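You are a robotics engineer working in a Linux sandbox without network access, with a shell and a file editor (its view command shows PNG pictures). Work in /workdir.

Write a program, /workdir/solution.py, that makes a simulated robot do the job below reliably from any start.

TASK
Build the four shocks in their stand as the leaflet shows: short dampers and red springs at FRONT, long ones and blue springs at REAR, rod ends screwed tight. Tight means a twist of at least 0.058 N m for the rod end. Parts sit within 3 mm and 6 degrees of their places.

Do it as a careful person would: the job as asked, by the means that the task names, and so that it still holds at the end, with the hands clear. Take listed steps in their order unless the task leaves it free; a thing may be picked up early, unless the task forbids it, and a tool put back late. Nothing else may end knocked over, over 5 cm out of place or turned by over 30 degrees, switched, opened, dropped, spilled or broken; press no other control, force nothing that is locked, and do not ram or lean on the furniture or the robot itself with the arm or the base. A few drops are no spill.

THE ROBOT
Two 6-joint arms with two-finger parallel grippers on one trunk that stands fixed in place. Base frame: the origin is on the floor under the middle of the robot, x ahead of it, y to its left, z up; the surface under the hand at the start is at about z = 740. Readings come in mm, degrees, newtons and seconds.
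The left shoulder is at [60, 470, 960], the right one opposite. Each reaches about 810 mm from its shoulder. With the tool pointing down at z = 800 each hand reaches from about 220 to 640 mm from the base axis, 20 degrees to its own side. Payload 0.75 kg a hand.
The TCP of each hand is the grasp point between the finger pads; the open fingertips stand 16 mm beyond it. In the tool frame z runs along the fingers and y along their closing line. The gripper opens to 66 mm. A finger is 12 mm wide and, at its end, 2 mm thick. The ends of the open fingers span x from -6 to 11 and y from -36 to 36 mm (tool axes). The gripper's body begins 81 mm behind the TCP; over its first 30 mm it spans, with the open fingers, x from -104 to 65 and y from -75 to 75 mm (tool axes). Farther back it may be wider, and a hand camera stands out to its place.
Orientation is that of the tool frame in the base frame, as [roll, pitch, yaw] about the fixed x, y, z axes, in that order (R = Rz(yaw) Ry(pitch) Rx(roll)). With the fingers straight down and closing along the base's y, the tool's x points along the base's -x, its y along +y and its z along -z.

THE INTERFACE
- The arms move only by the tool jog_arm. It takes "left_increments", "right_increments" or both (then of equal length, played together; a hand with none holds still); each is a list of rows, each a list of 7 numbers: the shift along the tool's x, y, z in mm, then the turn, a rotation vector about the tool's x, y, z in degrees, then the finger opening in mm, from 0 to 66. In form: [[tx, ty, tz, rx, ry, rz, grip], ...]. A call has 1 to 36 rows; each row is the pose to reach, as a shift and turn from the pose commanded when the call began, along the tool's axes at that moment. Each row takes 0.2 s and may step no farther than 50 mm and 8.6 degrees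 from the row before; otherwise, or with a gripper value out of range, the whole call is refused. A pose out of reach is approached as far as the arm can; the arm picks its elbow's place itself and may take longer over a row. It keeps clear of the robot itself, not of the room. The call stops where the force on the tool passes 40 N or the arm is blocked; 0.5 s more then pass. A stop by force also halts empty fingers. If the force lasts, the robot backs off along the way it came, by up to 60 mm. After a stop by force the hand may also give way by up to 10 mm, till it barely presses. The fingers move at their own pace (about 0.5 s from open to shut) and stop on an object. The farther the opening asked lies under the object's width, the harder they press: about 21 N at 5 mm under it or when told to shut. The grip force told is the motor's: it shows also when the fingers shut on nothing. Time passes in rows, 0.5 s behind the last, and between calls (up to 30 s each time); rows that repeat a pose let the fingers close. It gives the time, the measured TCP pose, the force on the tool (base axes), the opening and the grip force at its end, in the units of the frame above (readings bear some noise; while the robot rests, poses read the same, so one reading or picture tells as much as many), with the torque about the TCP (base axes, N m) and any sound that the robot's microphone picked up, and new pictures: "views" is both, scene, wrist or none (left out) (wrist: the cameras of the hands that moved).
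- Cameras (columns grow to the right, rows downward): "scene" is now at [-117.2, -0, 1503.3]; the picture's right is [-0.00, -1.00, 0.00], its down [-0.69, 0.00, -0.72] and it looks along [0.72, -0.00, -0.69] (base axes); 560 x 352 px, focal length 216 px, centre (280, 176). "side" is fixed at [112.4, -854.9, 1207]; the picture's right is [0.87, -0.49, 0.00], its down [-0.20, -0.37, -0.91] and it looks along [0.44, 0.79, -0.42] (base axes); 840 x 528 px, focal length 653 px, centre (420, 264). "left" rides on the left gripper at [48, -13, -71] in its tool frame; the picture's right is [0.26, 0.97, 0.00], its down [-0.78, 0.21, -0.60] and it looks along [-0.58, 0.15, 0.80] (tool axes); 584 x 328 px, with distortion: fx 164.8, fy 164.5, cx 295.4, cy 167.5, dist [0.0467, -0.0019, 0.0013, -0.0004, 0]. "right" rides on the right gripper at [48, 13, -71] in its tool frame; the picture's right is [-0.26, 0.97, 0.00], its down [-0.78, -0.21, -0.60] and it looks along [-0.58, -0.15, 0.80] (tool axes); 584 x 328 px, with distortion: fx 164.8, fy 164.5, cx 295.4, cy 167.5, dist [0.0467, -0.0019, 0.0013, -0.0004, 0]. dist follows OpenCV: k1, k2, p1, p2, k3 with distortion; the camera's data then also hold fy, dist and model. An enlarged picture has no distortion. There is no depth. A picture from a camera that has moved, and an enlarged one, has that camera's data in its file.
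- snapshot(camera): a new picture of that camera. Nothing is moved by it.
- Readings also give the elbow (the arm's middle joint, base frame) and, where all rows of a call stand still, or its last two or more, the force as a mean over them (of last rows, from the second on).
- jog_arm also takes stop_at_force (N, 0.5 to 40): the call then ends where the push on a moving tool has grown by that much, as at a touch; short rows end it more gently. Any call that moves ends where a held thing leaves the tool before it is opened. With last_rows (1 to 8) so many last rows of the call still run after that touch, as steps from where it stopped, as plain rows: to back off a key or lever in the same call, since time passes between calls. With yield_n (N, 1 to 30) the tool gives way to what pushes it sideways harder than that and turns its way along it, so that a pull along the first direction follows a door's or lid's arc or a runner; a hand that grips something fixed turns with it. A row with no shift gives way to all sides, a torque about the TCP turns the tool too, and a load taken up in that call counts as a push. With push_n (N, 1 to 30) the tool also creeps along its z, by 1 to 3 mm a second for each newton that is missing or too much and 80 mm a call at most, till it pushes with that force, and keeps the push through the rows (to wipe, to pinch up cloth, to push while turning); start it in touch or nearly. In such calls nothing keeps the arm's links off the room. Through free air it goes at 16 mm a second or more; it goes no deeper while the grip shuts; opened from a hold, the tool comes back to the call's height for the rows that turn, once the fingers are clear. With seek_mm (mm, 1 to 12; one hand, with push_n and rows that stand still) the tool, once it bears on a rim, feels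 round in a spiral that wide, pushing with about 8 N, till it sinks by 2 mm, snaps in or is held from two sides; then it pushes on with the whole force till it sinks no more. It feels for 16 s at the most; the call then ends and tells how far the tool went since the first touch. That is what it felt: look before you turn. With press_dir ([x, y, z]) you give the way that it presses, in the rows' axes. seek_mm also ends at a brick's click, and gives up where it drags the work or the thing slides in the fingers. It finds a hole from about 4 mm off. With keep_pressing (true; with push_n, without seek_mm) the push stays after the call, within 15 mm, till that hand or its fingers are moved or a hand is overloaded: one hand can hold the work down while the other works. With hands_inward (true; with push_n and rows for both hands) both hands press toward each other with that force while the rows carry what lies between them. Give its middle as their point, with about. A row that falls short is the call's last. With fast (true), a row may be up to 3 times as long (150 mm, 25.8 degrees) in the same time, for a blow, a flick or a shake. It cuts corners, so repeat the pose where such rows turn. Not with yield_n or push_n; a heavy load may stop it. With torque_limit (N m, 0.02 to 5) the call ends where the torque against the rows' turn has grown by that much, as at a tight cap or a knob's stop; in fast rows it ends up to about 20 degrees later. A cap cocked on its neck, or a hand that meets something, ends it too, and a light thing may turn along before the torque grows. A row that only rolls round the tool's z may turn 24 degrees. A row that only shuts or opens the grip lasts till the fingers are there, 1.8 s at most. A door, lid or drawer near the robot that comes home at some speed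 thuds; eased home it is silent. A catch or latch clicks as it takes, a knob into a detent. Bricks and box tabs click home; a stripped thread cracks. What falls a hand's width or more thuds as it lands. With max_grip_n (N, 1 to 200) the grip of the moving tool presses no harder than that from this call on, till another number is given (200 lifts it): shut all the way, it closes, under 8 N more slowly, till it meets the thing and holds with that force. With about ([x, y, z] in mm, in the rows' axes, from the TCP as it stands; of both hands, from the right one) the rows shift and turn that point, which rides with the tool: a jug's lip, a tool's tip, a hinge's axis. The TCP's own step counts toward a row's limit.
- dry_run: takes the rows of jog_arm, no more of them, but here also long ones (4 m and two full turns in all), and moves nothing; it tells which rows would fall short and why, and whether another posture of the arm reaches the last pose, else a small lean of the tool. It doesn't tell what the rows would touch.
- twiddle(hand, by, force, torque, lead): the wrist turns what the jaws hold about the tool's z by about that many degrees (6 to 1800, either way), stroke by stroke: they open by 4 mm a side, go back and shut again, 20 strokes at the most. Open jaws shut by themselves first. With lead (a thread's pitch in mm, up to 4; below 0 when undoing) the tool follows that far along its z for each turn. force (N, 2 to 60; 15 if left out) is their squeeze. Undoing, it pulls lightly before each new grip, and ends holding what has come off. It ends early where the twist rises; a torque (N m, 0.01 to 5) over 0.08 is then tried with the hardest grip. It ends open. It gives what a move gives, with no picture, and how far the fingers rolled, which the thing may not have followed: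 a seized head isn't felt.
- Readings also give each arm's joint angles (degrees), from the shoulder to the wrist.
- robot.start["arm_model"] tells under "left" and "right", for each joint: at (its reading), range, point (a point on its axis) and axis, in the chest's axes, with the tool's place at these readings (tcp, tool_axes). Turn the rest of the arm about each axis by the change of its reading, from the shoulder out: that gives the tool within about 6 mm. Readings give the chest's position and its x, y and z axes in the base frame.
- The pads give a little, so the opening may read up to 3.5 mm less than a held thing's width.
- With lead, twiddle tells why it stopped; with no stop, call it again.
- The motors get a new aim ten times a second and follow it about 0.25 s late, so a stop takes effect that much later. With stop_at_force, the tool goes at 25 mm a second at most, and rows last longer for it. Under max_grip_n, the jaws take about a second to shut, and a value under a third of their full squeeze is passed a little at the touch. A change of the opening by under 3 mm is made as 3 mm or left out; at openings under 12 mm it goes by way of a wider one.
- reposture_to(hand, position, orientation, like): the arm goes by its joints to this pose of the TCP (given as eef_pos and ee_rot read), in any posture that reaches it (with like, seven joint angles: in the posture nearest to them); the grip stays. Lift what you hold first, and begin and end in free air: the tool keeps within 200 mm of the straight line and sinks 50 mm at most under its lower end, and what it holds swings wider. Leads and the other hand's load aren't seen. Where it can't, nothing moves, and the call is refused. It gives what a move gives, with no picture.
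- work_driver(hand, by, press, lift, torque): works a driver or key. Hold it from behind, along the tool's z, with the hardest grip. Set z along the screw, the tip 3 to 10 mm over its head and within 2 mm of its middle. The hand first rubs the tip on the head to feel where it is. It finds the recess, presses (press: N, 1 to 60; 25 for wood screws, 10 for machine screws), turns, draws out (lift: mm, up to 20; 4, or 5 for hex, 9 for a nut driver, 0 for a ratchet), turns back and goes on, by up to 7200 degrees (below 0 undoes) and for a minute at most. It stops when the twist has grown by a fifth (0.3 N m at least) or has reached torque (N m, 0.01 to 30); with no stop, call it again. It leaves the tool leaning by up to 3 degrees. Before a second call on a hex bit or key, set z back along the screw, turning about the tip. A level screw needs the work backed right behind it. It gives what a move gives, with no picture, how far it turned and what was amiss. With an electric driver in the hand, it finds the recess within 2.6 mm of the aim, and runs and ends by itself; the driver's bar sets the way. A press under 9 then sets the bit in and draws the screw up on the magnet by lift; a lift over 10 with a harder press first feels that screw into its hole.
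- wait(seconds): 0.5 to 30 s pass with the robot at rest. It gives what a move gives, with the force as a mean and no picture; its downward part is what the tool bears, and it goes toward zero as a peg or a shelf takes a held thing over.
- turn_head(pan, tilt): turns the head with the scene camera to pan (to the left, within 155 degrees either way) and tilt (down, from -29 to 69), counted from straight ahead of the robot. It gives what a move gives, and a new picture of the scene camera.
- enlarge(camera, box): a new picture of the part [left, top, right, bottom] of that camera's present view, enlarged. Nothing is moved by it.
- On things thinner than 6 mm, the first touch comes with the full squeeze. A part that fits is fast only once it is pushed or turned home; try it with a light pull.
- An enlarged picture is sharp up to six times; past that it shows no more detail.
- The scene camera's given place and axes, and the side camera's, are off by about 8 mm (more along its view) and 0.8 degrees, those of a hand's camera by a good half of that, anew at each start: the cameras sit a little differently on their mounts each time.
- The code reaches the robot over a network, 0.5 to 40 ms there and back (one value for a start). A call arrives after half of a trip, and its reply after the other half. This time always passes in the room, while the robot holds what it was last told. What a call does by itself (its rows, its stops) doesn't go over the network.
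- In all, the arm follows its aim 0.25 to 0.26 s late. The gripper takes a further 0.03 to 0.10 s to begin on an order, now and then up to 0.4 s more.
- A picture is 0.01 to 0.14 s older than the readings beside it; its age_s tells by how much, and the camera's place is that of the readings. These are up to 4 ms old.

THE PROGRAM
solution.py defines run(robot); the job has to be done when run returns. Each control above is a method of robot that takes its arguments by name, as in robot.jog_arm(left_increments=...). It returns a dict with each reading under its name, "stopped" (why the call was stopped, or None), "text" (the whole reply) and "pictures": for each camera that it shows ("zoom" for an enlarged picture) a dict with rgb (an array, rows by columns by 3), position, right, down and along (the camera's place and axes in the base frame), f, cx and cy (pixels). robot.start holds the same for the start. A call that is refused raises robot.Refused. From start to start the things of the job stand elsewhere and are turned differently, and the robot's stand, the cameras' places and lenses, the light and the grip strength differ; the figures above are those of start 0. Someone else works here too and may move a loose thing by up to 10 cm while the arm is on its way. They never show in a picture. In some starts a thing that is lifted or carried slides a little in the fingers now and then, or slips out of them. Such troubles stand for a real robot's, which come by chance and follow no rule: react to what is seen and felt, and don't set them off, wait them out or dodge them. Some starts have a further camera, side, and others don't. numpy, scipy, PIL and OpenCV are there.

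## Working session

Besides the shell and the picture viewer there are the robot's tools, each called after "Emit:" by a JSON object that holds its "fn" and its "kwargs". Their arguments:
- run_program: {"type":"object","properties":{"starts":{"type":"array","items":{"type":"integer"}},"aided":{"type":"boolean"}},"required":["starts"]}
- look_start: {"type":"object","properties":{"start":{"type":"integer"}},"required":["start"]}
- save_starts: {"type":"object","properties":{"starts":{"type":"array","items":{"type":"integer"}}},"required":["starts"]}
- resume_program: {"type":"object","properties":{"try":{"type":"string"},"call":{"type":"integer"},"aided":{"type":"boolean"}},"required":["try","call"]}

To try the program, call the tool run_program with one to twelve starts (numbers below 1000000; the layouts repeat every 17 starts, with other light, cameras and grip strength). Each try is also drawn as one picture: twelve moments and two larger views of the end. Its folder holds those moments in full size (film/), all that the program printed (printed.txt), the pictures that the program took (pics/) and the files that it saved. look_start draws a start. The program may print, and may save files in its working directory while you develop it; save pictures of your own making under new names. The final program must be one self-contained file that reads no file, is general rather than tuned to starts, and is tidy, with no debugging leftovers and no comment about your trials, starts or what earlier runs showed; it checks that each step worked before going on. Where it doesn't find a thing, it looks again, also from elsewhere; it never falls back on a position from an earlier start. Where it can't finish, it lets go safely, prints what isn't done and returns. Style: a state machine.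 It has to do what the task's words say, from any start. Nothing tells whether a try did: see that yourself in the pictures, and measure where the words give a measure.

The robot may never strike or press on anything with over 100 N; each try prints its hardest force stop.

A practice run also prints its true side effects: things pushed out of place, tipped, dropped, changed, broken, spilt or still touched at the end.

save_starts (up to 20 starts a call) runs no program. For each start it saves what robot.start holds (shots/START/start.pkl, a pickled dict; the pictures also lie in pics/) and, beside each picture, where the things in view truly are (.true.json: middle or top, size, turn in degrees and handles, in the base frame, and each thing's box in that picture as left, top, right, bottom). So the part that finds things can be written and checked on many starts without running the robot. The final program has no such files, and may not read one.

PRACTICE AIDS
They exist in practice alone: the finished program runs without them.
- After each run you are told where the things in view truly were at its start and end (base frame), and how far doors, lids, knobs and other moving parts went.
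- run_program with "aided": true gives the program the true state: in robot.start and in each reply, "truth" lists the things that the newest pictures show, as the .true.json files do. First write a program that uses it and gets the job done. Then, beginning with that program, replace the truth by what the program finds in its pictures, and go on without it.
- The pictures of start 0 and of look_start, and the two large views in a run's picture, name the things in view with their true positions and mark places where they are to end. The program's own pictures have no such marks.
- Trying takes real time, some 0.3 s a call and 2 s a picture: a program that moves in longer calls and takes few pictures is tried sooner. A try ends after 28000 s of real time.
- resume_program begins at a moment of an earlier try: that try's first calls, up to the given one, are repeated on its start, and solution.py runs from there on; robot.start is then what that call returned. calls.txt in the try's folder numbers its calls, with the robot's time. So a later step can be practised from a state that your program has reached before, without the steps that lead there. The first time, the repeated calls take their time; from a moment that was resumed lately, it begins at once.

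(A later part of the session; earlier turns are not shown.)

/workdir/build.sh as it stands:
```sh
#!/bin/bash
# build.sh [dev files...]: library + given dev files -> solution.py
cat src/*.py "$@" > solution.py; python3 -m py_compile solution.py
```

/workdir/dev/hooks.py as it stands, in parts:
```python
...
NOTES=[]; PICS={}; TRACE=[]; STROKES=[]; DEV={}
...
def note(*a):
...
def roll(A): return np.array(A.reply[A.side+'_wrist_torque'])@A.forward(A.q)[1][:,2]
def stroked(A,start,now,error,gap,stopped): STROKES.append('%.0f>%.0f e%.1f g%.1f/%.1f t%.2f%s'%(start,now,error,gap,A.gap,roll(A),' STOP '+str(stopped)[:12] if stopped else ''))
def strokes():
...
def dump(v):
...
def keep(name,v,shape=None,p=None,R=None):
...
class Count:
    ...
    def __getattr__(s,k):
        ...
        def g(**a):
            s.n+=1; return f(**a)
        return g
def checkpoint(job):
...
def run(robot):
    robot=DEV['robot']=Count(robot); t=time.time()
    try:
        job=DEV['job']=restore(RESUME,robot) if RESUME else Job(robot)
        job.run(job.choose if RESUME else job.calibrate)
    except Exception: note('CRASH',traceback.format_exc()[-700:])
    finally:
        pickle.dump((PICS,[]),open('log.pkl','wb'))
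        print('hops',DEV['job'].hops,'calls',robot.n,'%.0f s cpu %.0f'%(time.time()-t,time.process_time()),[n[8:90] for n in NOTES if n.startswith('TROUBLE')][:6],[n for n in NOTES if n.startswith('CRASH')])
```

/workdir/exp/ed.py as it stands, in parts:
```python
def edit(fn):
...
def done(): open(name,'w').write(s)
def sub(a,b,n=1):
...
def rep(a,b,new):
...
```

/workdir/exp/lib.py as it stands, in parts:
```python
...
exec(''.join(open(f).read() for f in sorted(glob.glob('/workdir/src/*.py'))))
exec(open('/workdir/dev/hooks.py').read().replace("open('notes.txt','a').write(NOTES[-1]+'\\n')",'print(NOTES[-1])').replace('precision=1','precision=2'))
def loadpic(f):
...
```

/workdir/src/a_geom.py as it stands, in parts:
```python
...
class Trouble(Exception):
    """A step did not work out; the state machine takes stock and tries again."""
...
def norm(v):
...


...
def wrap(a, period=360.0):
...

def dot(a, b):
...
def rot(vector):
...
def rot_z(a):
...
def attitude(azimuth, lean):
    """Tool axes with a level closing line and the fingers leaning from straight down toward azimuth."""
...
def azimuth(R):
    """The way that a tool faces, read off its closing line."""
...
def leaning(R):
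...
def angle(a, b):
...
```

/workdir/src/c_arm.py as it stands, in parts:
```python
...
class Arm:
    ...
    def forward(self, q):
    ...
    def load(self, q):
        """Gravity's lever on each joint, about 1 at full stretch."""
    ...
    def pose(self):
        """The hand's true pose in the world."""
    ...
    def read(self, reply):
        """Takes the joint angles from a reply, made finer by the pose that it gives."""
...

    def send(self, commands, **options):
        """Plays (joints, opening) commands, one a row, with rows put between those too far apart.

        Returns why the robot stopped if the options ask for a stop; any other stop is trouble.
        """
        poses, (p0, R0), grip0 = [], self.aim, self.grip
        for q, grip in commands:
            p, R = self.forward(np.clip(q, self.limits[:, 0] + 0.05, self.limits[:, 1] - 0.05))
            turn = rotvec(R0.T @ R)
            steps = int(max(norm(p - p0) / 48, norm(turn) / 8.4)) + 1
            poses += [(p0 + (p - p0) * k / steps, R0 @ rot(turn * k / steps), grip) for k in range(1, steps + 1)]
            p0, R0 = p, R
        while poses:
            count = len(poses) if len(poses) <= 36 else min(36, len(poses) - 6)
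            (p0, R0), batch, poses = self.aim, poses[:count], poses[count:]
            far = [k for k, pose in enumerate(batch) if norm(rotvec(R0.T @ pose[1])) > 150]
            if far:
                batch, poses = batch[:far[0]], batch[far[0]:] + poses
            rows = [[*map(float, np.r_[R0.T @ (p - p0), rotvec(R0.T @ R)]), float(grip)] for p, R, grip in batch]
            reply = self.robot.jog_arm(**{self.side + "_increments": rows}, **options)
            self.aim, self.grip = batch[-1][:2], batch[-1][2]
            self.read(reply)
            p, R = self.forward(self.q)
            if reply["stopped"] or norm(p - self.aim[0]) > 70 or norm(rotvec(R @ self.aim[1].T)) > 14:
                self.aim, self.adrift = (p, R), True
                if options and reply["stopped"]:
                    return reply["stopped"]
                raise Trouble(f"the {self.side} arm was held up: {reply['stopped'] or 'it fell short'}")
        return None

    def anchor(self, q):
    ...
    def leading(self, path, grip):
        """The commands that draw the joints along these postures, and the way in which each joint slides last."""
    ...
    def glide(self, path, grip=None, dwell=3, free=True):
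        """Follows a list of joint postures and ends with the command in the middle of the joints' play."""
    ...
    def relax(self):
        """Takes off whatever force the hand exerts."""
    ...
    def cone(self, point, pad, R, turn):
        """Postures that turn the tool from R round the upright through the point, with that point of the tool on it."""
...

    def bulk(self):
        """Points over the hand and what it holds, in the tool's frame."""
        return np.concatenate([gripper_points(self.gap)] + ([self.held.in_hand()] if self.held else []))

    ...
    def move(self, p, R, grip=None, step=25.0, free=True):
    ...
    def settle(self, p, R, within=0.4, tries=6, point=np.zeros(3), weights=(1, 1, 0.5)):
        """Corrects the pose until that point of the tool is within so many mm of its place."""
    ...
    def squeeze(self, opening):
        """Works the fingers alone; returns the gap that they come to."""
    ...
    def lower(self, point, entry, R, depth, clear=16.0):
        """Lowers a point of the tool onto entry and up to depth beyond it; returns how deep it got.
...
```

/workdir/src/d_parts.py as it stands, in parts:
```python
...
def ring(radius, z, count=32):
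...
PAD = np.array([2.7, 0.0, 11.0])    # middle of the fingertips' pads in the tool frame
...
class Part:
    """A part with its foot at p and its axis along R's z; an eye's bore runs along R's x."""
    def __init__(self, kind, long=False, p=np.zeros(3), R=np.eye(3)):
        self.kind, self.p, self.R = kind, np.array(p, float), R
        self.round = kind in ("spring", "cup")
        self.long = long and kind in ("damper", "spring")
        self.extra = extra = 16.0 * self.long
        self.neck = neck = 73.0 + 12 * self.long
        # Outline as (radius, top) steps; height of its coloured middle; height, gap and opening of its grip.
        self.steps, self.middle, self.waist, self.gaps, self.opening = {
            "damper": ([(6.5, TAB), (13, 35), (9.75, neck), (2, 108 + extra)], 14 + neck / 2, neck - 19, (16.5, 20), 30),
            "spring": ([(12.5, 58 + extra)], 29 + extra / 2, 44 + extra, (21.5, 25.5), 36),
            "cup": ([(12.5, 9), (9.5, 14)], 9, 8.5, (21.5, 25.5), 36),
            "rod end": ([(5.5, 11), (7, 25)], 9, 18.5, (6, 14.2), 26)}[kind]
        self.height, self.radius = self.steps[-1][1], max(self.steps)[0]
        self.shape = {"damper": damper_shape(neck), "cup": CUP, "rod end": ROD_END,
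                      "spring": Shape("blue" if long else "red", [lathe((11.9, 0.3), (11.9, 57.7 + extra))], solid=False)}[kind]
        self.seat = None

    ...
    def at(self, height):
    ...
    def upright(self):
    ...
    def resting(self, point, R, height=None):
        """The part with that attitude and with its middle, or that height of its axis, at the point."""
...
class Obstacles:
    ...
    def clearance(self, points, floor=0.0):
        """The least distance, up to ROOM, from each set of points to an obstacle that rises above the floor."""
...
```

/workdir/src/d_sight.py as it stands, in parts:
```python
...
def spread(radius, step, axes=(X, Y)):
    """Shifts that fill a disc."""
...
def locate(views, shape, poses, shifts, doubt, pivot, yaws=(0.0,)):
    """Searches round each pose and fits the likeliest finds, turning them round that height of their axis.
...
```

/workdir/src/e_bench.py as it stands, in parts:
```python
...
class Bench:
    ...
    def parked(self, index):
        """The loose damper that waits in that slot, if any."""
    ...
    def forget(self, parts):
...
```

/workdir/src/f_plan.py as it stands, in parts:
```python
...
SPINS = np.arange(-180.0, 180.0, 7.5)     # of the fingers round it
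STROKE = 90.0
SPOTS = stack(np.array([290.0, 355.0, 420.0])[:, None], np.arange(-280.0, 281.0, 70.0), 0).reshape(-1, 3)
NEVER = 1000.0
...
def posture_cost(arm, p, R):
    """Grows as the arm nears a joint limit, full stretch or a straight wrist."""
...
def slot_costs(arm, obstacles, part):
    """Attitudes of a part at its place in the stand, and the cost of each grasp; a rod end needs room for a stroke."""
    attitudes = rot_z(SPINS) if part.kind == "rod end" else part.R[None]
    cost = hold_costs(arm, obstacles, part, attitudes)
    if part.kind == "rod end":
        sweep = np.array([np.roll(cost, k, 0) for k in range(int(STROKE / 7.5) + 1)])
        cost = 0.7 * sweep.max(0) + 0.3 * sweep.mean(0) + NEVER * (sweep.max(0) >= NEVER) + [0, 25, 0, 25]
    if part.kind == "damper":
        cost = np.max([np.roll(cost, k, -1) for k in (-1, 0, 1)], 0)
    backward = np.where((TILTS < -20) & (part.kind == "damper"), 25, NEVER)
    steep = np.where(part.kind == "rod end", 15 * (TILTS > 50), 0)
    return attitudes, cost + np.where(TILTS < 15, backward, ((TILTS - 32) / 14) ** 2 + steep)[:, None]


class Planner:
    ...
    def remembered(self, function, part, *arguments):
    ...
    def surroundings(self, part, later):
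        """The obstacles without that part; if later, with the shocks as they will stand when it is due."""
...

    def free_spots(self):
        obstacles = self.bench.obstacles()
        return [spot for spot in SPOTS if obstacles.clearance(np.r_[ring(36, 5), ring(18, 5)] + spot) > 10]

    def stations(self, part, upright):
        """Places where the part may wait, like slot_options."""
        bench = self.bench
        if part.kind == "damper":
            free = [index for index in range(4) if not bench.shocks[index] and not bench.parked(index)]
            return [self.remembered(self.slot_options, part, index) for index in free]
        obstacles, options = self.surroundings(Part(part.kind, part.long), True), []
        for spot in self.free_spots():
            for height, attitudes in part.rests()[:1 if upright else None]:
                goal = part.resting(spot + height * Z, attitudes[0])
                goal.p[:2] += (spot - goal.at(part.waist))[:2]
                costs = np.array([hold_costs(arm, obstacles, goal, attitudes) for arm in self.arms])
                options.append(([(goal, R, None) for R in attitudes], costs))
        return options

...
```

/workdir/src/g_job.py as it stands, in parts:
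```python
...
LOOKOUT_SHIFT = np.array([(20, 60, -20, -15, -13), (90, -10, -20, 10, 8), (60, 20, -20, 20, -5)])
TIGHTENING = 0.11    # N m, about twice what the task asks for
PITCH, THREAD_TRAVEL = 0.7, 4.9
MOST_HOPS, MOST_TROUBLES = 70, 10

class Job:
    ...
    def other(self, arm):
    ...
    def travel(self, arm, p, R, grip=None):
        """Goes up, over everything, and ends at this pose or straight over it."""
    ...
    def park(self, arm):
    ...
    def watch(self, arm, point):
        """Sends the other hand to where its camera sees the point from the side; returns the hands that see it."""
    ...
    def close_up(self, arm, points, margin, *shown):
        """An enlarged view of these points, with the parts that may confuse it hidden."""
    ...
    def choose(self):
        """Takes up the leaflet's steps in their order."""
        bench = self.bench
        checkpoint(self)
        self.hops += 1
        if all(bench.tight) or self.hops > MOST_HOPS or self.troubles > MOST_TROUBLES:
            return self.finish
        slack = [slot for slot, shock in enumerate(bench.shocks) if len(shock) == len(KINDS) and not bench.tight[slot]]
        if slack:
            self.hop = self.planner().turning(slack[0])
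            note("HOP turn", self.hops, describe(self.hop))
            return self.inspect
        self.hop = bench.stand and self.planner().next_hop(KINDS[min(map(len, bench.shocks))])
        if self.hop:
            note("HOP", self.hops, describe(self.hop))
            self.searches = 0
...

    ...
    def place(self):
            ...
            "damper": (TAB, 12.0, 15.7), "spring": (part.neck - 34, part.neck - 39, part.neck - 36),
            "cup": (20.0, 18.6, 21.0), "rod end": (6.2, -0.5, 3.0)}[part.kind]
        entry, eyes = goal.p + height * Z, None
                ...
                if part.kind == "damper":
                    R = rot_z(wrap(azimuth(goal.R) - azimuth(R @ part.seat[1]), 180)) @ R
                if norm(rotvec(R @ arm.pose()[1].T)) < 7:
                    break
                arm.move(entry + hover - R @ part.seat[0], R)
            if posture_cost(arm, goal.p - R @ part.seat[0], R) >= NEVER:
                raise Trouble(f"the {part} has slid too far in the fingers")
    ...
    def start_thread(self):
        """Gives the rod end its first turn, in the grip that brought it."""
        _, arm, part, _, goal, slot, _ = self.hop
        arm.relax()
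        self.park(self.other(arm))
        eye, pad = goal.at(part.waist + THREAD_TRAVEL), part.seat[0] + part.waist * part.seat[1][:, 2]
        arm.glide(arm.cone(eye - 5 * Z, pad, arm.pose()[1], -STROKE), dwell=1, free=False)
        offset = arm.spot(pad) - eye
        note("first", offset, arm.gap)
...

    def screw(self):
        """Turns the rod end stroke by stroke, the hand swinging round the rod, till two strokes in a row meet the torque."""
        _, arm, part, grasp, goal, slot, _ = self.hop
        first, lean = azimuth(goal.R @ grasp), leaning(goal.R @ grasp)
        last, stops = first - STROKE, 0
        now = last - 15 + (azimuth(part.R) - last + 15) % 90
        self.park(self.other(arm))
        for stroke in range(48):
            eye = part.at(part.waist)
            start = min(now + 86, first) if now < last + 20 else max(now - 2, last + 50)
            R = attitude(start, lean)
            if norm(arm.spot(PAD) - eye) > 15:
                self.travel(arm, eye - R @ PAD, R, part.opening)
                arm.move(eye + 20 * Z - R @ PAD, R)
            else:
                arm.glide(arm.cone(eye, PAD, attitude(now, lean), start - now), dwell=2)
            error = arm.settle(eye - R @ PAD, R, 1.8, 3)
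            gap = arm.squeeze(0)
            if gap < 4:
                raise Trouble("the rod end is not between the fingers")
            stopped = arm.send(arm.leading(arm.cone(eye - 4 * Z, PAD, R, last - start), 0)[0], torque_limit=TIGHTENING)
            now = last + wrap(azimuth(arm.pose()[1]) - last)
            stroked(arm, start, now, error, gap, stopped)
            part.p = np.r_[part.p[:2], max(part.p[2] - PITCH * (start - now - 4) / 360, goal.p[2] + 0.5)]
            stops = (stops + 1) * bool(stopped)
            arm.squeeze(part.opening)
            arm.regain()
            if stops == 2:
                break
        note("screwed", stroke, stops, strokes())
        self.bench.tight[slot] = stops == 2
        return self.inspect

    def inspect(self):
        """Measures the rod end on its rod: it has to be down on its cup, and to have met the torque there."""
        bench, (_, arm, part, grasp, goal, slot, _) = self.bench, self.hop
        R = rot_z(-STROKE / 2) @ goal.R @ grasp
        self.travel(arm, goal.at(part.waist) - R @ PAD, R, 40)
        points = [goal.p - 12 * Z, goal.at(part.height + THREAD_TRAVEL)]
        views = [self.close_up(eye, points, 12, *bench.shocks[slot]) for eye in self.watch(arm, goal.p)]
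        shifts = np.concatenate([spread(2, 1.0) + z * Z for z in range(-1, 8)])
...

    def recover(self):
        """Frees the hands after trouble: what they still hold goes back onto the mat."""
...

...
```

```bash
cd /workdir; cat exp/ed.py; python3 - <<'E'
import pickle
s=pickle.load(open('/workdir/shots/0/start.pkl','rb')); print([k for k in s]); print(s.get('text','')[:300])
E
cat > /tmp/e.py <<'E'
exec(open('/workdir/exp/ed.py').read())
edit('g_job.py')
sub('''TIGHTENING = 0.11    # N m, about twice what the task asks for''','''TIGHTENING = 0.14    # N m as read at the wrist: what the task asks for, and twice the reading's scatter''')
sub('MOST_HOPS, MOST_TROUBLES = 70, 10','MOST_HOPS, MOST_TROUBLES = 90, 20')
sub('"cup": (20.0, 18.6, 21.0)','"cup": (20.0, 14.5, 21.0)')
sub('''                    R = rot_z(wrap(azimuth(goal.R) - azimuth(R @ part.seat[1]), 180)) @ R
''','''                    R = rot_z(wrap(azimuth(goal.R) - azimuth(R @ part.seat[1]), 180)) @ R
                else:
                    R = min(rot_z(np.array([0.0, -8, 8, -16, 16])) @ R,
                            key=lambda R: posture_cost(arm, entry + hover - R @ part.seat[0], R) >= NEVER)
''')
sub('''        _, arm, part, _, goal, slot, _ = self.hop
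        arm.relax()
''','''        _, arm, part, grasp, goal, slot, _ = self.hop
        arm.relax()
''')
sub('''        arm.glide(arm.cone(eye - 5 * Z, pad, arm.pose()[1], -STROKE), dwell=1, free=False)
''','''        R = arm.pose()[1]
        arm.glide(arm.cone(eye - 5 * Z, pad, R, wrap(azimuth(goal.R @ grasp) - azimuth(R)) - STROKE), dwell=1, free=False)
''')
rep('''    def screw(self):''','''    def recover(self):''','''    def screw(self):
        """Turns the rod end stroke by stroke, the hand swinging round the rod, till two grips in a row meet the twist."""
        _, arm, part, grasp, goal, slot, _ = self.hop
        first, lean = azimuth(goal.R @ grasp), leaning(goal.R @ grasp)
        last, met = first - STROKE, 0
        now = last - 15 + (azimuth(part.R) - last + 15) % 90
        self.park(self.other(arm))
        for stroke in range(48):
            eye = part.at(part.waist)
            start = min(now + (86 if now < last + 20 else 4), first)
            R = attitude(start, lean)
            if norm(arm.spot(PAD) - eye) > 15:
                self.travel(arm, eye - R @ PAD, R, part.opening)
                arm.move(eye + 20 * Z - R @ PAD, R)
            else:
                arm.glide(arm.cone(eye, PAD, attitude(now, lean), start - now), dwell=2)
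            error = arm.settle(eye - R @ PAD, R, 1.8, 3)
            gap = arm.squeeze(0)
            if gap < 4:
                raise Trouble("the rod end is not between the fingers")
            height = max(part.p[2] - goal.p[2], 0.0)
            path = arm.cone(goal.at(part.waist + height - 4), PAD, R, last - start)
            tight = arm.turn(path, TIGHTENING, 1 if met else 2 if height < 2 else len(path))
            now = last + wrap(azimuth(arm.pose()[1]) - last)
            stroked(arm, start, now, error, gap, tight)
            part.p = goal.at(height - PITCH * (start - now - 4) / 360)
            met = met + 1 if tight and start - now < 35 else int(tight)
            arm.squeeze(part.opening)
            if met == 2:
                break
        note("screwed", stroke, met, strokes())
        arm.relax()
        self.bench.tight[slot] = met == 2
        return self.inspect

    def inspect(self):
        """Measures the rod end on its rod: it has to be down on its cup, to have met the twist there, and to stand upright."""
        bench, (_, arm, part, grasp, goal, slot, _) = self.bench, self.hop
        R = rot_z(-STROKE / 2) @ goal.R @ grasp
        self.travel(arm, goal.at(part.waist) - R @ PAD, R, 40)
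        eyes, foot, spins = self.watch(arm, goal.p), bench.slot(slot), part.rests()[0][1]
        points = [goal.p - 12 * Z, goal.at(part.height + THREAD_TRAVEL)]
        tilts = np.eye(3)[None]
        for margin, reach in ((12, 2.0), (32, 5.0)):
            views = [self.close_up(eye, points, margin, *bench.shocks[slot]) for eye in eyes]
            shifts = np.concatenate([spread(reach, 0.3 * reach + 0.4) + z * Z for z in range(-1, 8)])
            poses = [(foot + tilt @ (goal.p - foot), tilt @ spin) for tilt in tilts for spin in spins]
            p, R, score, share = locate(views, part.shape, poses, shifts, [2, 2, 3, 2, 2, 15], 12)
            offset = p + 12 * R[:, 2] - goal.at(12)
            note("seated", score, share, offset, angle(R[:, 2], Z))
            for view in views: keep("seated", view, part.shape, p, R)
            if score > 0.6 and share > 0.45:
                break
            tilts, spins = rot(spread(12.1, 4.0)), spins[::2]
        if score < 0.45:
            bench.forget([part])
            return self.survey
        part.p, part.R = goal.p + offset, rot_z(azimuth(R))
        bench.tight[slot] &= offset[2] < 1.2 and norm(offset) < 3
        self.hops += not bench.tight[slot]
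        return self.survey if bench.tight[slot] or self.hops > MOST_HOPS else self.screw

''')
done()
edit('c_arm.py')
sub('''    def bulk(self):''','''    def turn(self, path, limit, rows):
        """Turns what the fingers hold along the path, so many rows at a time, till its twist reaches the limit (N m).

        Returns whether it did; a thing that wedges the fingers open has reached it too.
        """
        commands, gap = self.leading(path, 0)[0], self.gap
        for k in range(0, len(commands), rows):
            self.send(commands[k:k + rows])
            twist = -dot(self.reply[self.side + "_wrist_torque"], self.forward(self.q)[1][:, 2])
            twisted(self, twist)
            if twist > (limit if self.gap < gap + 0.9 else 0.7 * limit):
                return True
        return False

    def bulk(self):''')
rep('''    def send(self, commands, **options):''','''        poses, (p0, R0)''','''    def send(self, commands):
        """Plays (joints, opening) commands, one a row, with rows put between those too far apart."""
''')
sub('poses, (p0, R0), grip0 = [], self.aim, self.grip','poses, (p0, R0) = [], self.aim')
sub('''rows}, **options)''','''rows})''')
sub('''                if options and reply["stopped"]:
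                    return reply["stopped"]
''','')
sub('''it fell short'}")
        return None
''','''it fell short'}")
''')
done()
edit('d_parts.py')
sub('"cup": ([(12.5, 9), (9.5, 14)], 9, 8.5,','"cup": ([(12.5, 9), (9.5, 14)], 9, 9.2,')
done()
edit('f_plan.py')
sub('''    backward = np.where''','''    cost = cost + 0.25 * np.minimum(np.max([np.roll(cost, k, 1) for k in (-2, -1, 1, 2)], 0) - cost, 20).clip(0)
    backward = np.where''')
rep('''        bench = self.bench
        if part.kind == "damper":
            free''','''                goal = part.resting(spot''','''        bench, rests, options = self.bench, part.rests()[:1 if upright else None], []
        if part.kind == "damper":
            free = [index for index in range(4) if not bench.shocks[index] and not bench.parked(index)]
            options = [self.remembered(self.slot_options, part, index) for index in free]
            rests = [(height, rot_z(SPINS[::2]) @ part.R) for height, _ in rests[1:]]
        obstacles = self.surroundings(part if part.kind == "damper" else Part(part.kind, part.long), True)
        for spot in self.free_spots():
            for height, attitudes in rests:
''')
done()
E
python3 /tmp/e.py; grep -n "def stations" -A22 src/f_plan.py
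```

```text
def edit(fn):
    global s,name
    name='/workdir/src/'+fn; s=open(name).read()
def done(): open(name,'w').write(s)
def sub(a,b,n=1):
    global s
    assert a in s,a; s=s.replace(a,b) if n==0 else s.replace(a,b,n)
def rep(a,b,new):
    global s
    i=s.index(a); j=s.index(b,i) if b else len(s); s=s[:i]+new+s[j:]
['stopped', 'text', 'clock', 'left_eef_pos', 'left_ee_rot', 'left_contact_force', 'left_wrist_torque', 'left_finger_gap', 'left_grip_force', 'left_joint angles', 'left_elbow', 'right_eef_pos', 'right_ee_rot', 'right_contact_force', 'right_wrist_torque', 'right_finger_gap', 'right_grip_force', 'right_joint angles', 'right_elbow', 'chest position', 'chest axes', 'head pan, tilt', 'pictures', 'arm_model']
clock: 0.0
left_eef_pos: [320.8, 150.4, 1049.0]
left_ee_rot: [179.5, -0.4, 179.9]
left_contact_force: [-0.1, -0.4, 0.0]
left_wrist_torque: [-0.03, -0.01, 0.01]
left_finger_gap: 66.0
left_grip_force: 0.1
left_joint angles: [50.8, 10.8, 0.0, 78.1, 0.0, 91.7, 50.7]
left_elbow: [133.1, 381.0, 1243.1]
ri
113:    def stations(self, part, upright):
114-        """Places where the part may wait, like slot_options."""
115-        bench, rests, options = self.bench, part.rests()[:1 if upright else None], []
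116-        if part.kind == "damper":
117-            free = [index for index in range(4) if not bench.shocks[index] and not bench.parked(index)]
118-            options = [self.remembered(self.slot_options, part, index) for index in free]
119-            rests = [(height, rot_z(SPINS[::2]) @ part.R) for height, _ in rests[1:]]
120-        obstacles = self.surroundings(part if part.kind == "damper" else Part(part.kind, part.long), True)
121-        for spot in self.free_spots():
122-            for height, attitudes in rests:
123-                goal = part.resting(spot + height * Z, attitudes[0])
124-                goal.p[:2] += (spot - goal.at(part.waist))[:2]
125-                costs = np.array([hold_costs(arm, obstacles, goal, attitudes) for arm in self.arms])
126-                options.append(([(goal, R, None) for R in attitudes], costs))
127-        return options
128-
129-    def route(self, part, fetch=False, later=False):
130-        """The first hop of the part's cheapest way into the stand; if fetch, a hop to a place where it can wait."""
131-        bench, hop_cost = self.bench, 25 if part.kind == "damper" else 12
132-        options = [self.remembered(self.slot_options, part, index) for index in bench.wanting(part) if bench.parked(index) in (None, part)]
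133-        if not options:
134-            return Hop()
135-        faces = np.array([0, 3, 0, 3]) if part.kind == "rod end" else 0
```

```bash
cd /workdir; cat > /tmp/e.py <<'E'
exec(open('/workdir/exp/ed.py').read())
edit('f_plan.py')
rep('''    def free_spots(self):''','''    def stations(''','''    def free_spots(self, reach=36.0):
        obstacles = self.bench.obstacles()
        around = np.concatenate([ring(radius, 5) for radius in np.arange(reach, 10, -18)])
        return [spot for spot in SPOTS if obstacles.clearance(around + spot) > 10]

''')
sub('''        for spot in self.free_spots():
            for height, attitudes in rests:''','''        for spot in self.free_spots(36 if upright else max(36, part.waist)):
            for height, attitudes in rests:''')
done()
s=open('/workdir/dev/hooks.py').read()
s=s.replace("""def stroked(A,start,now,error,gap,stopped): STROKES.append('%.0f>%.0f e%.1f g%.1f/%.1f t%.2f%s'%(start,now,error,gap,A.gap,roll(A),' STOP '+str(stopped)[:12] if stopped else ''))""",
"""TW=[]
def twisted(A,t): TW.append('%d'%round(100*t)); DEV.setdefault('tw',[]).append((len(STROKES),t,A.reply[A.side+'_wrist_torque'],A.reply[A.side+'_contact_force'],A.gap,azimuth(A.pose()[1]),leaning(A.pose()[1])))
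def stroked(A,start,now,error,gap,stopped): STROKES.append('%.0f>%.0f e%.1f g%.1f/%.1f t%s%s'%(start,now,error,gap,A.gap,','.join(TW),' MET' if stopped else '')); TW.clear()""")
s=s.replace("""            s.n+=1; return f(**a)
""","""            s.n+=1; r=f(**a)
            if r.get('stopped'): note('STOPPED',s.n,str(r['stopped'])[:150],[x.name for x in traceback.extract_stack()[-7:-1]])
            for l in r.get('text','').split('\\n'):
                if l.lower().startswith(('sound','heard')) or 'sound' in l.split(':')[0]: note('SOUND',s.n,l[:100],[x.name for x in traceback.extract_stack()[-5:-1]])
            return r
""")
s=s.replace("pickle.dump((PICS,[]),open","pickle.dump((PICS,DEV.get('tw',[])),open")
s=s.replace("""[n for n in NOTES if n.startswith('CRASH')])""","""[n[:110] for n in NOTES if n.startswith(('STOPPED','SOUND'))][:4],[n for n in NOTES if n.startswith('CRASH')])""")
open('/workdir/dev/hooks.py','w').write(s)
E
python3 /tmp/e.py; cat dev/opt.py; ./build.sh dev/hooks.py dev/opt.py; time python3 exp/pl1.py 0 3 2>&1 | cut -c1-700
```

```text
UNTIL=999
0 20 40s c(553,-74)R 12/20>60/20(355,70) c23 | D(596,239)L -75/50>-75/50#2 c18 | D(595,143)L -82/50>-82/50#1 c37 | d(596,286)L -7/60>-7/60#1 c15 | S(509,155)L -30/5>-60/5(290,70) c13 | e(553,-372)R 17/25>90/25#1 c12 | e_(585,-486)R 122/-40>-75/55(290,-140) c32
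3 25 52s s(645,128)L -173/-50>-180/-50(355,-70) c16 | e_(585,-196)RP 165/-15>60/-15(287,-145) c81 | D(603,199)L -16/70>-15/70#2 c21 | D(605,295)L -76/50>-75/50#1 c59 | d(606,343)L -16/35>-15/35#1 c15 | e_(630,-421)R -113/-40>-60/55(355,-140) c22 | e_(296,-129)R 60/0>30/0(290,0) c42 | e_(305,9)L -150/-40>45/55(355,140) c29 | e_(641,-291)RP 37/10>52/10(351,-144) c79 | e_(362,-129)R 54/10>60/10(290,70) c42 | e_(299,85)L -120/-40>-30/55(290,-140) c30 | e(290,-140)L -30/45>0/45#1 c10
real	1m33.363s
user	2m18.494s
sys	0m2.028s
```

Emit:
{"fn": "run_program", "kwargs": {"starts": [3,6,7,8,9,10,11,12]}}

```text
start 3: the program ran to its end; ended at 3298 s after 3154 calls; force stops 1, the hardest at 45 N; side effects: none; picture: runs/037_start3/film.png
truly, at the start (base frame, mm): short damper middle [605.0, 248.0, 801.0], turned -100.0 degrees; red spring middle [645.0, 128.0, 769.0], turned -111.0 degrees; spring cup middle [712.0, -239.0, 747.0], turned 115.0 degrees; short damper middle [606.0, 344.0, 801.0], turned -93.0 degrees; red spring middle [503.0, 310.0, 769.0], turned 16.0 degrees; spring cup middle [496.0, 50.0, 747.0], turned 97.0 degrees; long damper middle [605.0, 296.0, 809.0], turned -86.0 degrees; blue spring middle [425.0, 101.0, 777.0], turned 51.0 degrees; spring cup middle [389.0, -129.0, 747.0], turned 166.0 degrees; long damper middle [604.0, 200.0, 809.0], turned -79.0 degrees; blue spring middle [468.0, 249.0, 777.0], turned 110.0 degrees; spring cup middle [518.0, -366.0, 747.0], turned 93.0 degrees; rod end middle [573.0, -176.0, 766.0], turned -80.0 degrees; rod end middle [597.0, -200.0, 759.0], turned 76.0 degrees; rod end middle [631.0, -299.0, 759.0], turned -52.0 degrees; rod end middle [625.0, -433.0, 745.0], turned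 135.0 degrees
truly, at the end (base frame, mm): short damper middle [555.0, 84.0, 805.0], turned -93.0 degrees; red spring middle [555.0, 84.0, 814.0], turned -71.0 degrees; spring cup middle [555.0, -29.0, 862.0], turned 169.0 degrees; short damper middle [555.0, 28.0, 805.0], turned -90.0 degrees; red spring middle [555.0, 28.0, 814.0], turned 145.0 degrees; spring cup middle [555.0, 85.0, 846.0], turned 78.0 degrees; long damper middle [555.0, -84.0, 813.0], turned -93.0 degrees; blue spring middle [555.0, -84.0, 822.0], turned 58.0 degrees; spring cup middle [555.0, 28.0, 846.0], turned -162.0 degrees; long damper middle [555.0, -28.0, 813.0], turned -90.0 degrees; blue spring middle [554.0, -28.0, 822.0], turned -10.0 degrees; spring cup middle [555.0, -84.0, 862.0], turned 112.0 degrees; rod end middle [555.0, -84.0, 881.0], turned -119.0 degrees; rod end middle [555.0, -28.0, 881.0], turned 61.0 degrees; rod end middle [189.0, 246.0, 747.0], turned -130.0 degrees; rod end middle [555.0, 84.0, 865.0], turned 5.0 degrees
Not done: shock 2 from the front lacks its rod end.
hops 39 calls 3154 1987 s cpu 282 ['pick the rod end is not where it was', 'pick the fingers did not close on the rod end', 'pick the left arm was held up: it fell short', 'pick something is in the way of the rod end', 'pick the left arm was held up: it fell short', 'lay_down the right arm was held up: stopped in row 1 (right hand): the force on th'] ['STOPPED 2264 stopped in row 1 (right hand): the force on the tool passed its limit at 45 N (the readings are f', 'STOPPED 2839 stopped in row 8 (left hand): the held thing left the tool; the commanded pose is now the measure', "SOUND 2839 heard: thud ['rise', 'move', 'glide', 'send']"] []

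start 6: the program ran to its end; ended at 3695 s after 3576 calls; force stops 1, the hardest at 40 N; side effects: none; picture: runs/037_start6/film.png
truly, at the start (base frame, mm): short damper middle [586.0, 290.0, 801.0], turned -98.0 degrees; red spring middle [507.0, 216.0, 769.0], turned -60.0 degrees; spring cup middle [445.0, 44.0, 747.0], turned -109.0 degrees; short damper middle [585.0, 386.0, 801.0], turned -91.0 degrees; red spring middle [505.0, 410.0, 769.0], turned 6.0 degrees; spring cup middle [571.0, -100.0, 747.0], turned 92.0 degrees; long damper middle [586.0, 338.0, 809.0], turned -84.0 degrees; blue spring middle [566.0, 143.0, 777.0], turned 73.0 degrees; spring cup middle [502.0, -365.0, 747.0], turned -138.0 degrees; long damper middle [586.0, 242.0, 809.0], turned -77.0 degrees; blue spring middle [556.0, 187.0, 777.0], turned 96.0 degrees; spring cup middle [561.0, -222.0, 747.0], turned 30.0 degrees; rod end middle [575.0, -165.0, 745.0], turned -156.0 degrees; rod end middle [712.0, -203.0, 759.0], turned -8.0 degrees; rod end middle [692.0, -248.0, 766.0], turned -120.0 degrees; rod end middle [574.0, -355.0, 745.0], turned 47.0 degrees
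truly, at the end (base frame, mm): short damper middle [505.0, 84.0, 805.0], turned -93.0 degrees; red spring middle [505.0, 84.0, 814.0], turned -93.0 degrees; spring cup middle [505.0, -28.0, 862.0], turned -100.0 degrees; short damper middle [505.0, 28.0, 805.0], turned -90.0 degrees; red spring middle [505.0, 28.0, 814.0], turned 121.0 degrees; spring cup middle [505.0, 83.0, 846.0], turned 55.0 degrees; long damper middle [505.0, -28.0, 813.0], turned -93.0 degrees; blue spring middle [505.0, -27.0, 822.0], turned 120.0 degrees; spring cup middle [505.0, 28.0, 846.0], turned -18.0 degrees; long damper middle [505.0, -84.0, 813.0], turned -90.0 degrees; blue spring middle [505.0, -84.0, 822.0], turned -178.0 degrees; spring cup middle [505.0, -84.0, 862.0], turned 151.0 degrees; rod end middle [505.0, -84.0, 881.0], turned 79.0 degrees; rod end middle [351.0, -154.0, 745.0], turned 174.0 degrees; rod end middle [691.0, -246.0, 766.0], turned -119.0 degrees; rod end middle [505.0, 84.0, 865.0], turned -174.0 degrees
Not done: shock 2 from the front lacks its rod end.
Not done: shock 3 from the front lacks its rod end.
hops 36 calls 3576 2201 s cpu 334 ['pick the fingers did not close on the rod end', 'place the rod end does not show between the fingers', 'place the rod end does not go home', 'lay_down the right arm was held up: it fell short', 'place the rod end does not go home', 'lay_down the right arm was held up: it fell short'] ['STOPPED 3175 stopped in row 2 (right hand): the force on the tool passed its limit at 40 N (the readings are f'] []

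start 7: the program ran to its end; ended at 3560 s after 2709 calls; force stops 0; side effects: none; picture: runs/037_start7/film.png
truly, at the start (base frame, mm): short damper middle [598.0, 239.0, 801.0], turned -91.0 degrees; red spring middle [522.0, 267.0, 769.0], turned -67.0 degrees; spring cup middle [329.0, -97.0, 747.0], turned -126.0 degrees; short damper middle [584.0, 334.0, 801.0], turned -84.0 degrees; red spring middle [409.0, 357.0, 769.0], turned -47.0 degrees; spring cup middle [610.0, 57.0, 747.0], turned 163.0 degrees; long damper middle [591.0, 287.0, 809.0], turned -77.0 degrees; blue spring middle [387.0, 135.0, 777.0], turned 64.0 degrees; spring cup middle [596.0, -66.0, 747.0], turned 43.0 degrees; long damper middle [605.0, 192.0, 809.0], turned -70.0 degrees; blue spring middle [357.0, 257.0, 777.0], turned 121.0 degrees; spring cup middle [444.0, -13.0, 747.0], turned 38.0 degrees; rod end middle [642.0, -85.0, 747.0], turned -51.0 degrees; rod end middle [578.0, -235.0, 759.0], turned 104.0 degrees; rod end middle [542.0, -266.0, 759.0], turned -98.0 degrees; rod end middle [526.0, -295.0, 766.0], turned -99.0 degrees
truly, at the end (base frame, mm): short damper middle [505.0, 134.0, 805.0], turned -90.0 degrees; red spring middle [505.0, 134.0, 814.0], turned -126.0 degrees; spring cup middle [505.0, 75.0, 846.0], turned -118.0 degrees; short damper middle [505.0, 78.0, 805.0], turned -94.0 degrees; red spring middle [505.0, 76.0, 814.0], turned 68.0 degrees; spring cup middle [505.0, 133.0, 846.0], turned 173.0 degrees; long damper middle [505.0, -34.0, 813.0], turned -91.0 degrees; blue spring middle [505.0, -34.0, 822.0], turned 60.0 degrees; spring cup middle [505.0, 22.0, 862.0], turned 3.0 degrees; long damper middle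 [505.0, 22.0, 813.0], turned -91.0 degrees; blue spring middle [505.0, 21.0, 822.0], turned -21.0 degrees; spring cup middle [505.0, -34.0, 862.0], turned 60.0 degrees; rod end middle [505.0, 22.0, 881.0], turned -103.0 degrees; rod end middle [505.0, 78.0, 866.0], turned 33.0 degrees; rod end middle [505.0, 134.0, 865.0], turned -14.0 degrees; rod end middle [505.0, -34.0, 881.0], turned -99.0 degrees
hops 31 calls 2709 2204 s cpu 183 ['place the right arm was held up: it fell short', 'pick the rod end is not where it was', 'screw the rod end is not between the fingers', 'pick something is in the way of the rod end'] [] []

start 8: the program ran to its end; ended at 2599 s after 1790 calls; force stops 0; side effects: none; picture: runs/037_start8/film.png
truly, at the start (base frame, mm): short damper middle [575.0, 283.0, 801.0], turned -110.0 degrees; red spring middle [498.0, 290.0, 769.0], turned -73.0 degrees; spring cup middle [291.0, -203.0, 747.0], turned -137.0 degrees; short damper middle [594.0, 377.0, 801.0], turned -103.0 degrees; red spring middle [438.0, 369.0, 769.0], turned -56.0 degrees; spring cup middle [536.0, -354.0, 747.0], turned -136.0 degrees; long damper middle [584.0, 330.0, 809.0], turned -96.0 degrees; blue spring middle [385.0, 242.0, 777.0], turned 131.0 degrees; spring cup middle [476.0, -359.0, 747.0], turned 169.0 degrees; long damper middle [566.0, 236.0, 809.0], turned -89.0 degrees; blue spring middle [454.0, 240.0, 777.0], turned 118.0 degrees; spring cup middle [575.0, 25.0, 747.0], turned 7.0 degrees; rod end middle [567.0, -134.0, 766.0], turned -140.0 degrees; rod end middle [542.0, -167.0, 766.0], turned -130.0 degrees; rod end middle [516.0, -200.0, 766.0], turned -120.0 degrees; rod end middle [608.0, -350.0, 745.0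], turned -116.0 degrees
truly, at the end (base frame, mm): short damper middle [505.0, 78.0, 805.0], turned -90.0 degrees; red spring middle [505.0, 133.0, 814.0], turned -54.0 degrees; spring cup middle [505.0, 78.0, 846.0], turned 177.0 degrees; short damper middle [505.0, 134.0, 805.0], turned -94.0 degrees; red spring middle [505.0, 78.0, 814.0], turned -1.0 degrees; spring cup middle [505.0, -33.0, 862.0], turned -87.0 degrees; long damper middle [505.0, 22.0, 813.0], turned -93.0 degrees; blue spring middle [505.0, -33.0, 822.0], turned -57.0 degrees; spring cup middle [505.0, 134.0, 846.0], turned -55.0 degrees; long damper middle [505.0, -34.0, 813.0], turned -90.0 degrees; blue spring middle [505.0, 22.0, 822.0], turned 103.0 degrees; spring cup middle [505.0, 22.0, 862.0], turned -20.0 degrees; rod end middle [505.0, 78.0, 865.0], turned -90.0 degrees; rod end middle [505.0, -34.0, 882.0], turned -121.0 degrees; rod end middle [505.0, 22.0, 881.0], turned -126.0 degrees; rod end middle [505.0, 134.0, 865.0], turned -161.0 degrees
hops 27 calls 1790 1414 s cpu 121 ['screw the rod end is not between the fingers'] [] []

start 9: the program ran to its end; ended at 2775 s after 2066 calls; force stops 0; side effects: none; picture: runs/037_start9/film.png
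truly, at the start (base frame, mm): short damper middle [577.0, 307.0, 801.0], turned -107.0 degrees; red spring middle [596.0, 176.0, 769.0], turned -132.0 degrees; spring cup middle [611.0, -16.0, 747.0], turned 43.0 degrees; short damper middle [591.0, 402.0, 801.0], turned -100.0 degrees; red spring middle [474.0, 404.0, 769.0], turned 18.0 degrees; spring cup middle [406.0, 73.0, 747.0], turned 103.0 degrees; long damper middle [584.0, 355.0, 809.0], turned -93.0 degrees; blue spring middle [598.0, 118.0, 777.0], turned -97.0 degrees; spring cup middle [353.0, -209.0, 747.0], turned 39.0 degrees; long damper middle [570.0, 260.0, 809.0], turned -86.0 degrees; blue spring middle [443.0, 345.0, 777.0], turned 141.0 degrees; spring cup middle [499.0, -317.0, 747.0], turned 11.0 degrees; rod end middle [576.0, -97.0, 745.0], turned -165.0 degrees; rod end middle [643.0, -217.0, 766.0], turned -111.0 degrees; rod end middle [629.0, -257.0, 766.0], turned -101.0 degrees; rod end middle [604.0, -301.0, 759.0], turned -152.0 degrees
truly, at the end (base frame, mm): short damper middle [505.0, 78.0, 805.0], turned -92.0 degrees; red spring middle [505.0, 78.0, 814.0], turned -99.0 degrees; spring cup middle [505.0, 78.0, 846.0], turned 172.0 degrees; short damper middle [505.0, 134.0, 805.0], turned -93.0 degrees; red spring middle [505.0, 134.0, 814.0], turned 23.0 degrees; spring cup middle [505.0, -34.0, 862.0], turned 90.0 degrees; long damper middle [505.0, 22.0, 813.0], turned -92.0 degrees; blue spring middle [505.0, 21.0, 822.0], turned -88.0 degrees; spring cup middle [505.0, 134.0, 846.0], turned 53.0 degrees; long damper middle [505.0, -34.0, 813.0], turned -89.0 degrees; blue spring middle [505.0, -35.0, 822.0], turned -79.0 degrees; spring cup middle [505.0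, 22.0, 862.0], turned -152.0 degrees; rod end middle [505.0, 78.0, 865.0], turned -179.0 degrees; rod end middle [505.0, -34.0, 881.0], turned -122.0 degrees; rod end middle [505.0, 22.0, 881.0], turned -113.0 degrees; rod end middle [505.0, 134.0, 865.0], turned -147.0 degrees
hops 26 calls 2066 1498 s cpu 164 [] [] []

start 10: the program ran to its end; ended at 3 s after 27 calls; force stops 0; side effects: none; picture: runs/037_start10/film.png
truly, at the start (base frame, mm): short damper middle [594.0, 217.0, 801.0], turned -91.0 degrees; red spring middle [412.0, 276.0, 769.0], turned -96.0 degrees; spring cup middle [394.0, -22.0, 747.0], turned 95.0 degrees; short damper middle [581.0, 312.0, 801.0], turned -84.0 degrees; red spring middle [416.0, 445.0, 769.0], turned -14.0 degrees; spring cup middle [308.0, -237.0, 747.0], turned -71.0 degrees; long damper middle [588.0, 265.0, 809.0], turned -77.0 degrees; blue spring middle [426.0, 213.0, 777.0], turned 160.0 degrees; spring cup middle [303.0, 37.0, 747.0], turned -56.0 degrees; long damper middle [601.0, 170.0, 809.0], turned -70.0 degrees; blue spring middle [546.0, 392.0, 777.0], turned 151.0 degrees; spring cup middle [739.0, -298.0, 747.0], turned -151.0 degrees; rod end middle [458.0, -152.0, 766.0], turned -91.0 degrees; rod end middle [460.0, -203.0, 759.0], turned 90.0 degrees; rod end middle [474.0, -235.0, 766.0], turned -71.0 degrees; rod end middle [580.0, -326.0, 745.0], turned 44.0 degrees
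truly, at the end (base frame, mm): short damper middle [594.0, 217.0, 801.0], turned -91.0 degrees; red spring middle [412.0, 276.0, 769.0], turned -96.0 degrees; spring cup middle [394.0, -22.0, 747.0], turned 95.0 degrees; short damper middle [581.0, 312.0, 801.0], turned -84.0 degrees; red spring middle [416.0, 445.0, 769.0], turned -14.0 degrees; spring cup middle [308.0, -237.0, 747.0], turned -71.0 degrees; long damper middle [588.0, 265.0, 809.0], turned -77.0 degrees; blue spring middle [426.0, 213.0, 777.0], turned 160.0 degrees; spring cup middle [303.0, 37.0, 747.0], turned -56.0 degrees; long damper middle [601.0, 170.0, 809.0], turned -70.0 degrees; blue spring middle [546.0, 392.0, 777.0], turned 151.0 degrees; spring cup middle [739.0, -298.0, 747.0], turned -151.0 degrees; rod end middle [458.0, -152.0, 766.0], turned -91.0 degrees; rod end middle [460.0, -203.0, 759.0], turned 90.0 degrees; rod end middle [474.0, -235.0, 766.0], turned -71.0 degrees; rod end middle [580.0, -326.0, 745.0], turned 44.0 degrees
Not done: shock 1 from the front lacks its damper, spring, cup, rod end.
Not done: shock 2 from the front lacks its damper, spring, cup, rod end.
Not done: shock 3 from the front lacks its damper, spring, cup, rod end.
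Not done: shock 4 from the front lacks its damper, spring, cup, rod end.
hops 0 calls 27 2 s cpu 1 ['calibrate 66.1 is not a number from 0 to 66', 'recover 66.1 is not a number from 0 to 66', 'recover 66.1 is not a number from 0 to 66', 'recover 66.1 is not a number from 0 to 66', 'recover 66.1 is not a number from 0 to 66', 'recover 66.1 is not a number from 0 to 66'] [] []

start 11: the program ran to its end; ended at 1159 s after 1086 calls; force stops 0; side effects: none; picture: runs/037_start11/film.png
truly, at the start (base frame, mm): short damper middle [614.0, 229.0, 801.0], turned -116.0 degrees; red spring middle [397.0, 123.0, 769.0], turned -67.0 degrees; spring cup middle [607.0, -5.0, 747.0], turned 79.0 degrees; short damper middle [642.0, 321.0, 801.0], turned -109.0 degrees; red spring middle [456.0, 287.0, 769.0], turned -18.0 degrees; spring cup middle [552.0, -263.0, 747.0], turned 71.0 degrees; long damper middle [628.0, 275.0, 809.0], turned -102.0 degrees; blue spring middle [362.0, 68.0, 777.0], turned 1.0 degrees; spring cup middle [581.0, -151.0, 747.0], turned -105.0 degrees; long damper middle [599.0, 183.0, 809.0], turned -95.0 degrees; blue spring middle [432.0, 200.0, 777.0], turned 113.0 degrees; spring cup middle [355.0, -157.0, 747.0], turned -175.0 degrees; rod end middle [561.0, -217.0, 745.0], turned 158.0 degrees; rod end middle [459.0, -273.0, 766.0], turned -81.0 degrees; rod end middle [467.0, -314.0, 766.0], turned -71.0 degrees; rod end middle [475.0, -355.0, 766.0], turned -61.0 degrees
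truly, at the end (base frame, mm): short damper middle [505.0, -22.0, 805.0], turned -90.0 degrees; red spring middle [505.0, 35.0, 814.0], turned -30.0 degrees; spring cup middle [607.0, -5.0, 747.0], turned 79.0 degrees; short damper middle [505.0, 34.0, 805.0], turned -90.0 degrees; red spring middle [505.0, -22.0, 814.0], turned 110.0 degrees; spring cup middle [505.0, -134.0, 862.0], turned 84.0 degrees; long damper middle [505.0, -134.0, 813.0], turned -90.0 degrees; blue spring middle [505.0, -79.0, 822.0], turned -29.0 degrees; spring cup middle [505.0, -22.0, 846.0], turned 179.0 degrees; long damper middle [505.0, -78.0, 813.0], turned -90.0 degrees; blue spring middle [505.0, -134.0, 822.0], turned 68.0 degrees; spring cup middle [505.0, -78.0, 862.0], turned -147.0 degrees; rod end middle [561.0, -217.0, 745.0], turned 158.0 degrees; rod end middle [459.0, -273.0, 766.0], turned -81.0 degrees; rod end middle [467.0, -314.0, 766.0], turned -71.0 degrees; rod end middle [475.0, -355.0, 766.0], turned -61.0 degrees
Not done: shock 1 from the front lacks its cup, rod end.
Not done: shock 2 from the front lacks its rod end.
Not done: shock 3 from the front lacks its rod end.
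Not done: shock 4 from the front lacks its rod end.
hops 17 calls 1086 728 s cpu 136 ['pick something is in the way of the long damper'] [] []

start 12: the program ran to its end; ended at 4863 s after 4336 calls; force stops 0; side effects: none; picture: runs/037_start12/film.png
truly, at the start (base frame, mm): short damper middle [568.0, 147.0, 801.0], turned -97.0 degrees; red spring middle [466.0, 200.0, 769.0], turned 94.0 degrees; spring cup middle [369.0, -395.0, 747.0], turned -72.0 degrees; short damper middle [564.0, 243.0, 801.0], turned -90.0 degrees; red spring middle [567.0, 418.0, 769.0], turned 130.0 degrees; spring cup middle [399.0, 3.0, 747.0], turned -110.0 degrees; long damper middle [566.0, 195.0, 809.0], turned -83.0 degrees; blue spring middle [348.0, 76.0, 777.0], turned 47.0 degrees; spring cup middle [498.0, -188.0, 747.0], turned 66.0 degrees; long damper middle [569.0, 100.0, 809.0], turned -76.0 degrees; blue spring middle [514.0, 329.0, 777.0], turned 152.0 degrees; spring cup middle [417.0, -321.0, 747.0], turned -69.0 degrees; rod end middle [586.0, -163.0, 745.0], turned -162.0 degrees; rod end middle [593.0, -242.0, 766.0], turned -94.0 degrees; rod end middle [575.0, -294.0, 759.0], turned -6.0 degrees; rod end middle [562.0, -367.0, 745.0], turned 19.0 degrees
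truly, at the end (base frame, mm): short damper middle [505.0, 84.0, 805.0], turned -94.0 degrees; red spring middle [505.0, 27.0, 814.0], turned -142.0 degrees; spring cup middle [505.0, 30.0, 846.0], turned 160.0 degrees; short damper middle [505.0, 28.0, 805.0], turned -90.0 degrees; red spring middle [505.0, 85.0, 814.0], turned 90.0 degrees; spring cup middle [505.0, 84.0, 846.0], turned -91.0 degrees; long damper middle [505.0, -84.0, 813.0], turned -93.0 degrees; blue spring middle [504.0, -84.0, 822.0], turned 53.0 degrees; spring cup middle [505.0, -84.0, 862.0], turned 83.0 degrees; long damper middle [505.0, -28.0, 813.0], turned -93.0 degrees; blue spring middle [505.0, -28.0, 822.0], turned -154.0 degrees; spring cup middle [505.0, -28.0, 862.0], turned 146.0 degrees; rod end middle [505.0, -28.0, 881.0], turned 128.0 degrees; rod end middle [505.0, -84.0, 881.0], turned -64.0 degrees; rod end middle [505.0, 28.0, 865.0], turned -51.0 degrees; rod end middle [505.0, 84.0, 865.0], turned -8.0 degrees
hops 47 calls 4336 2682 s cpu 360 ['place the right arm was held up: it fell short', 'place the right arm was held up: it fell short', 'place the right arm was held up: it fell short', 'place the right arm was held up: it fell short', 'place the right arm was held up: it fell short', 'place the right arm was held up: it fell short'] [] []
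```

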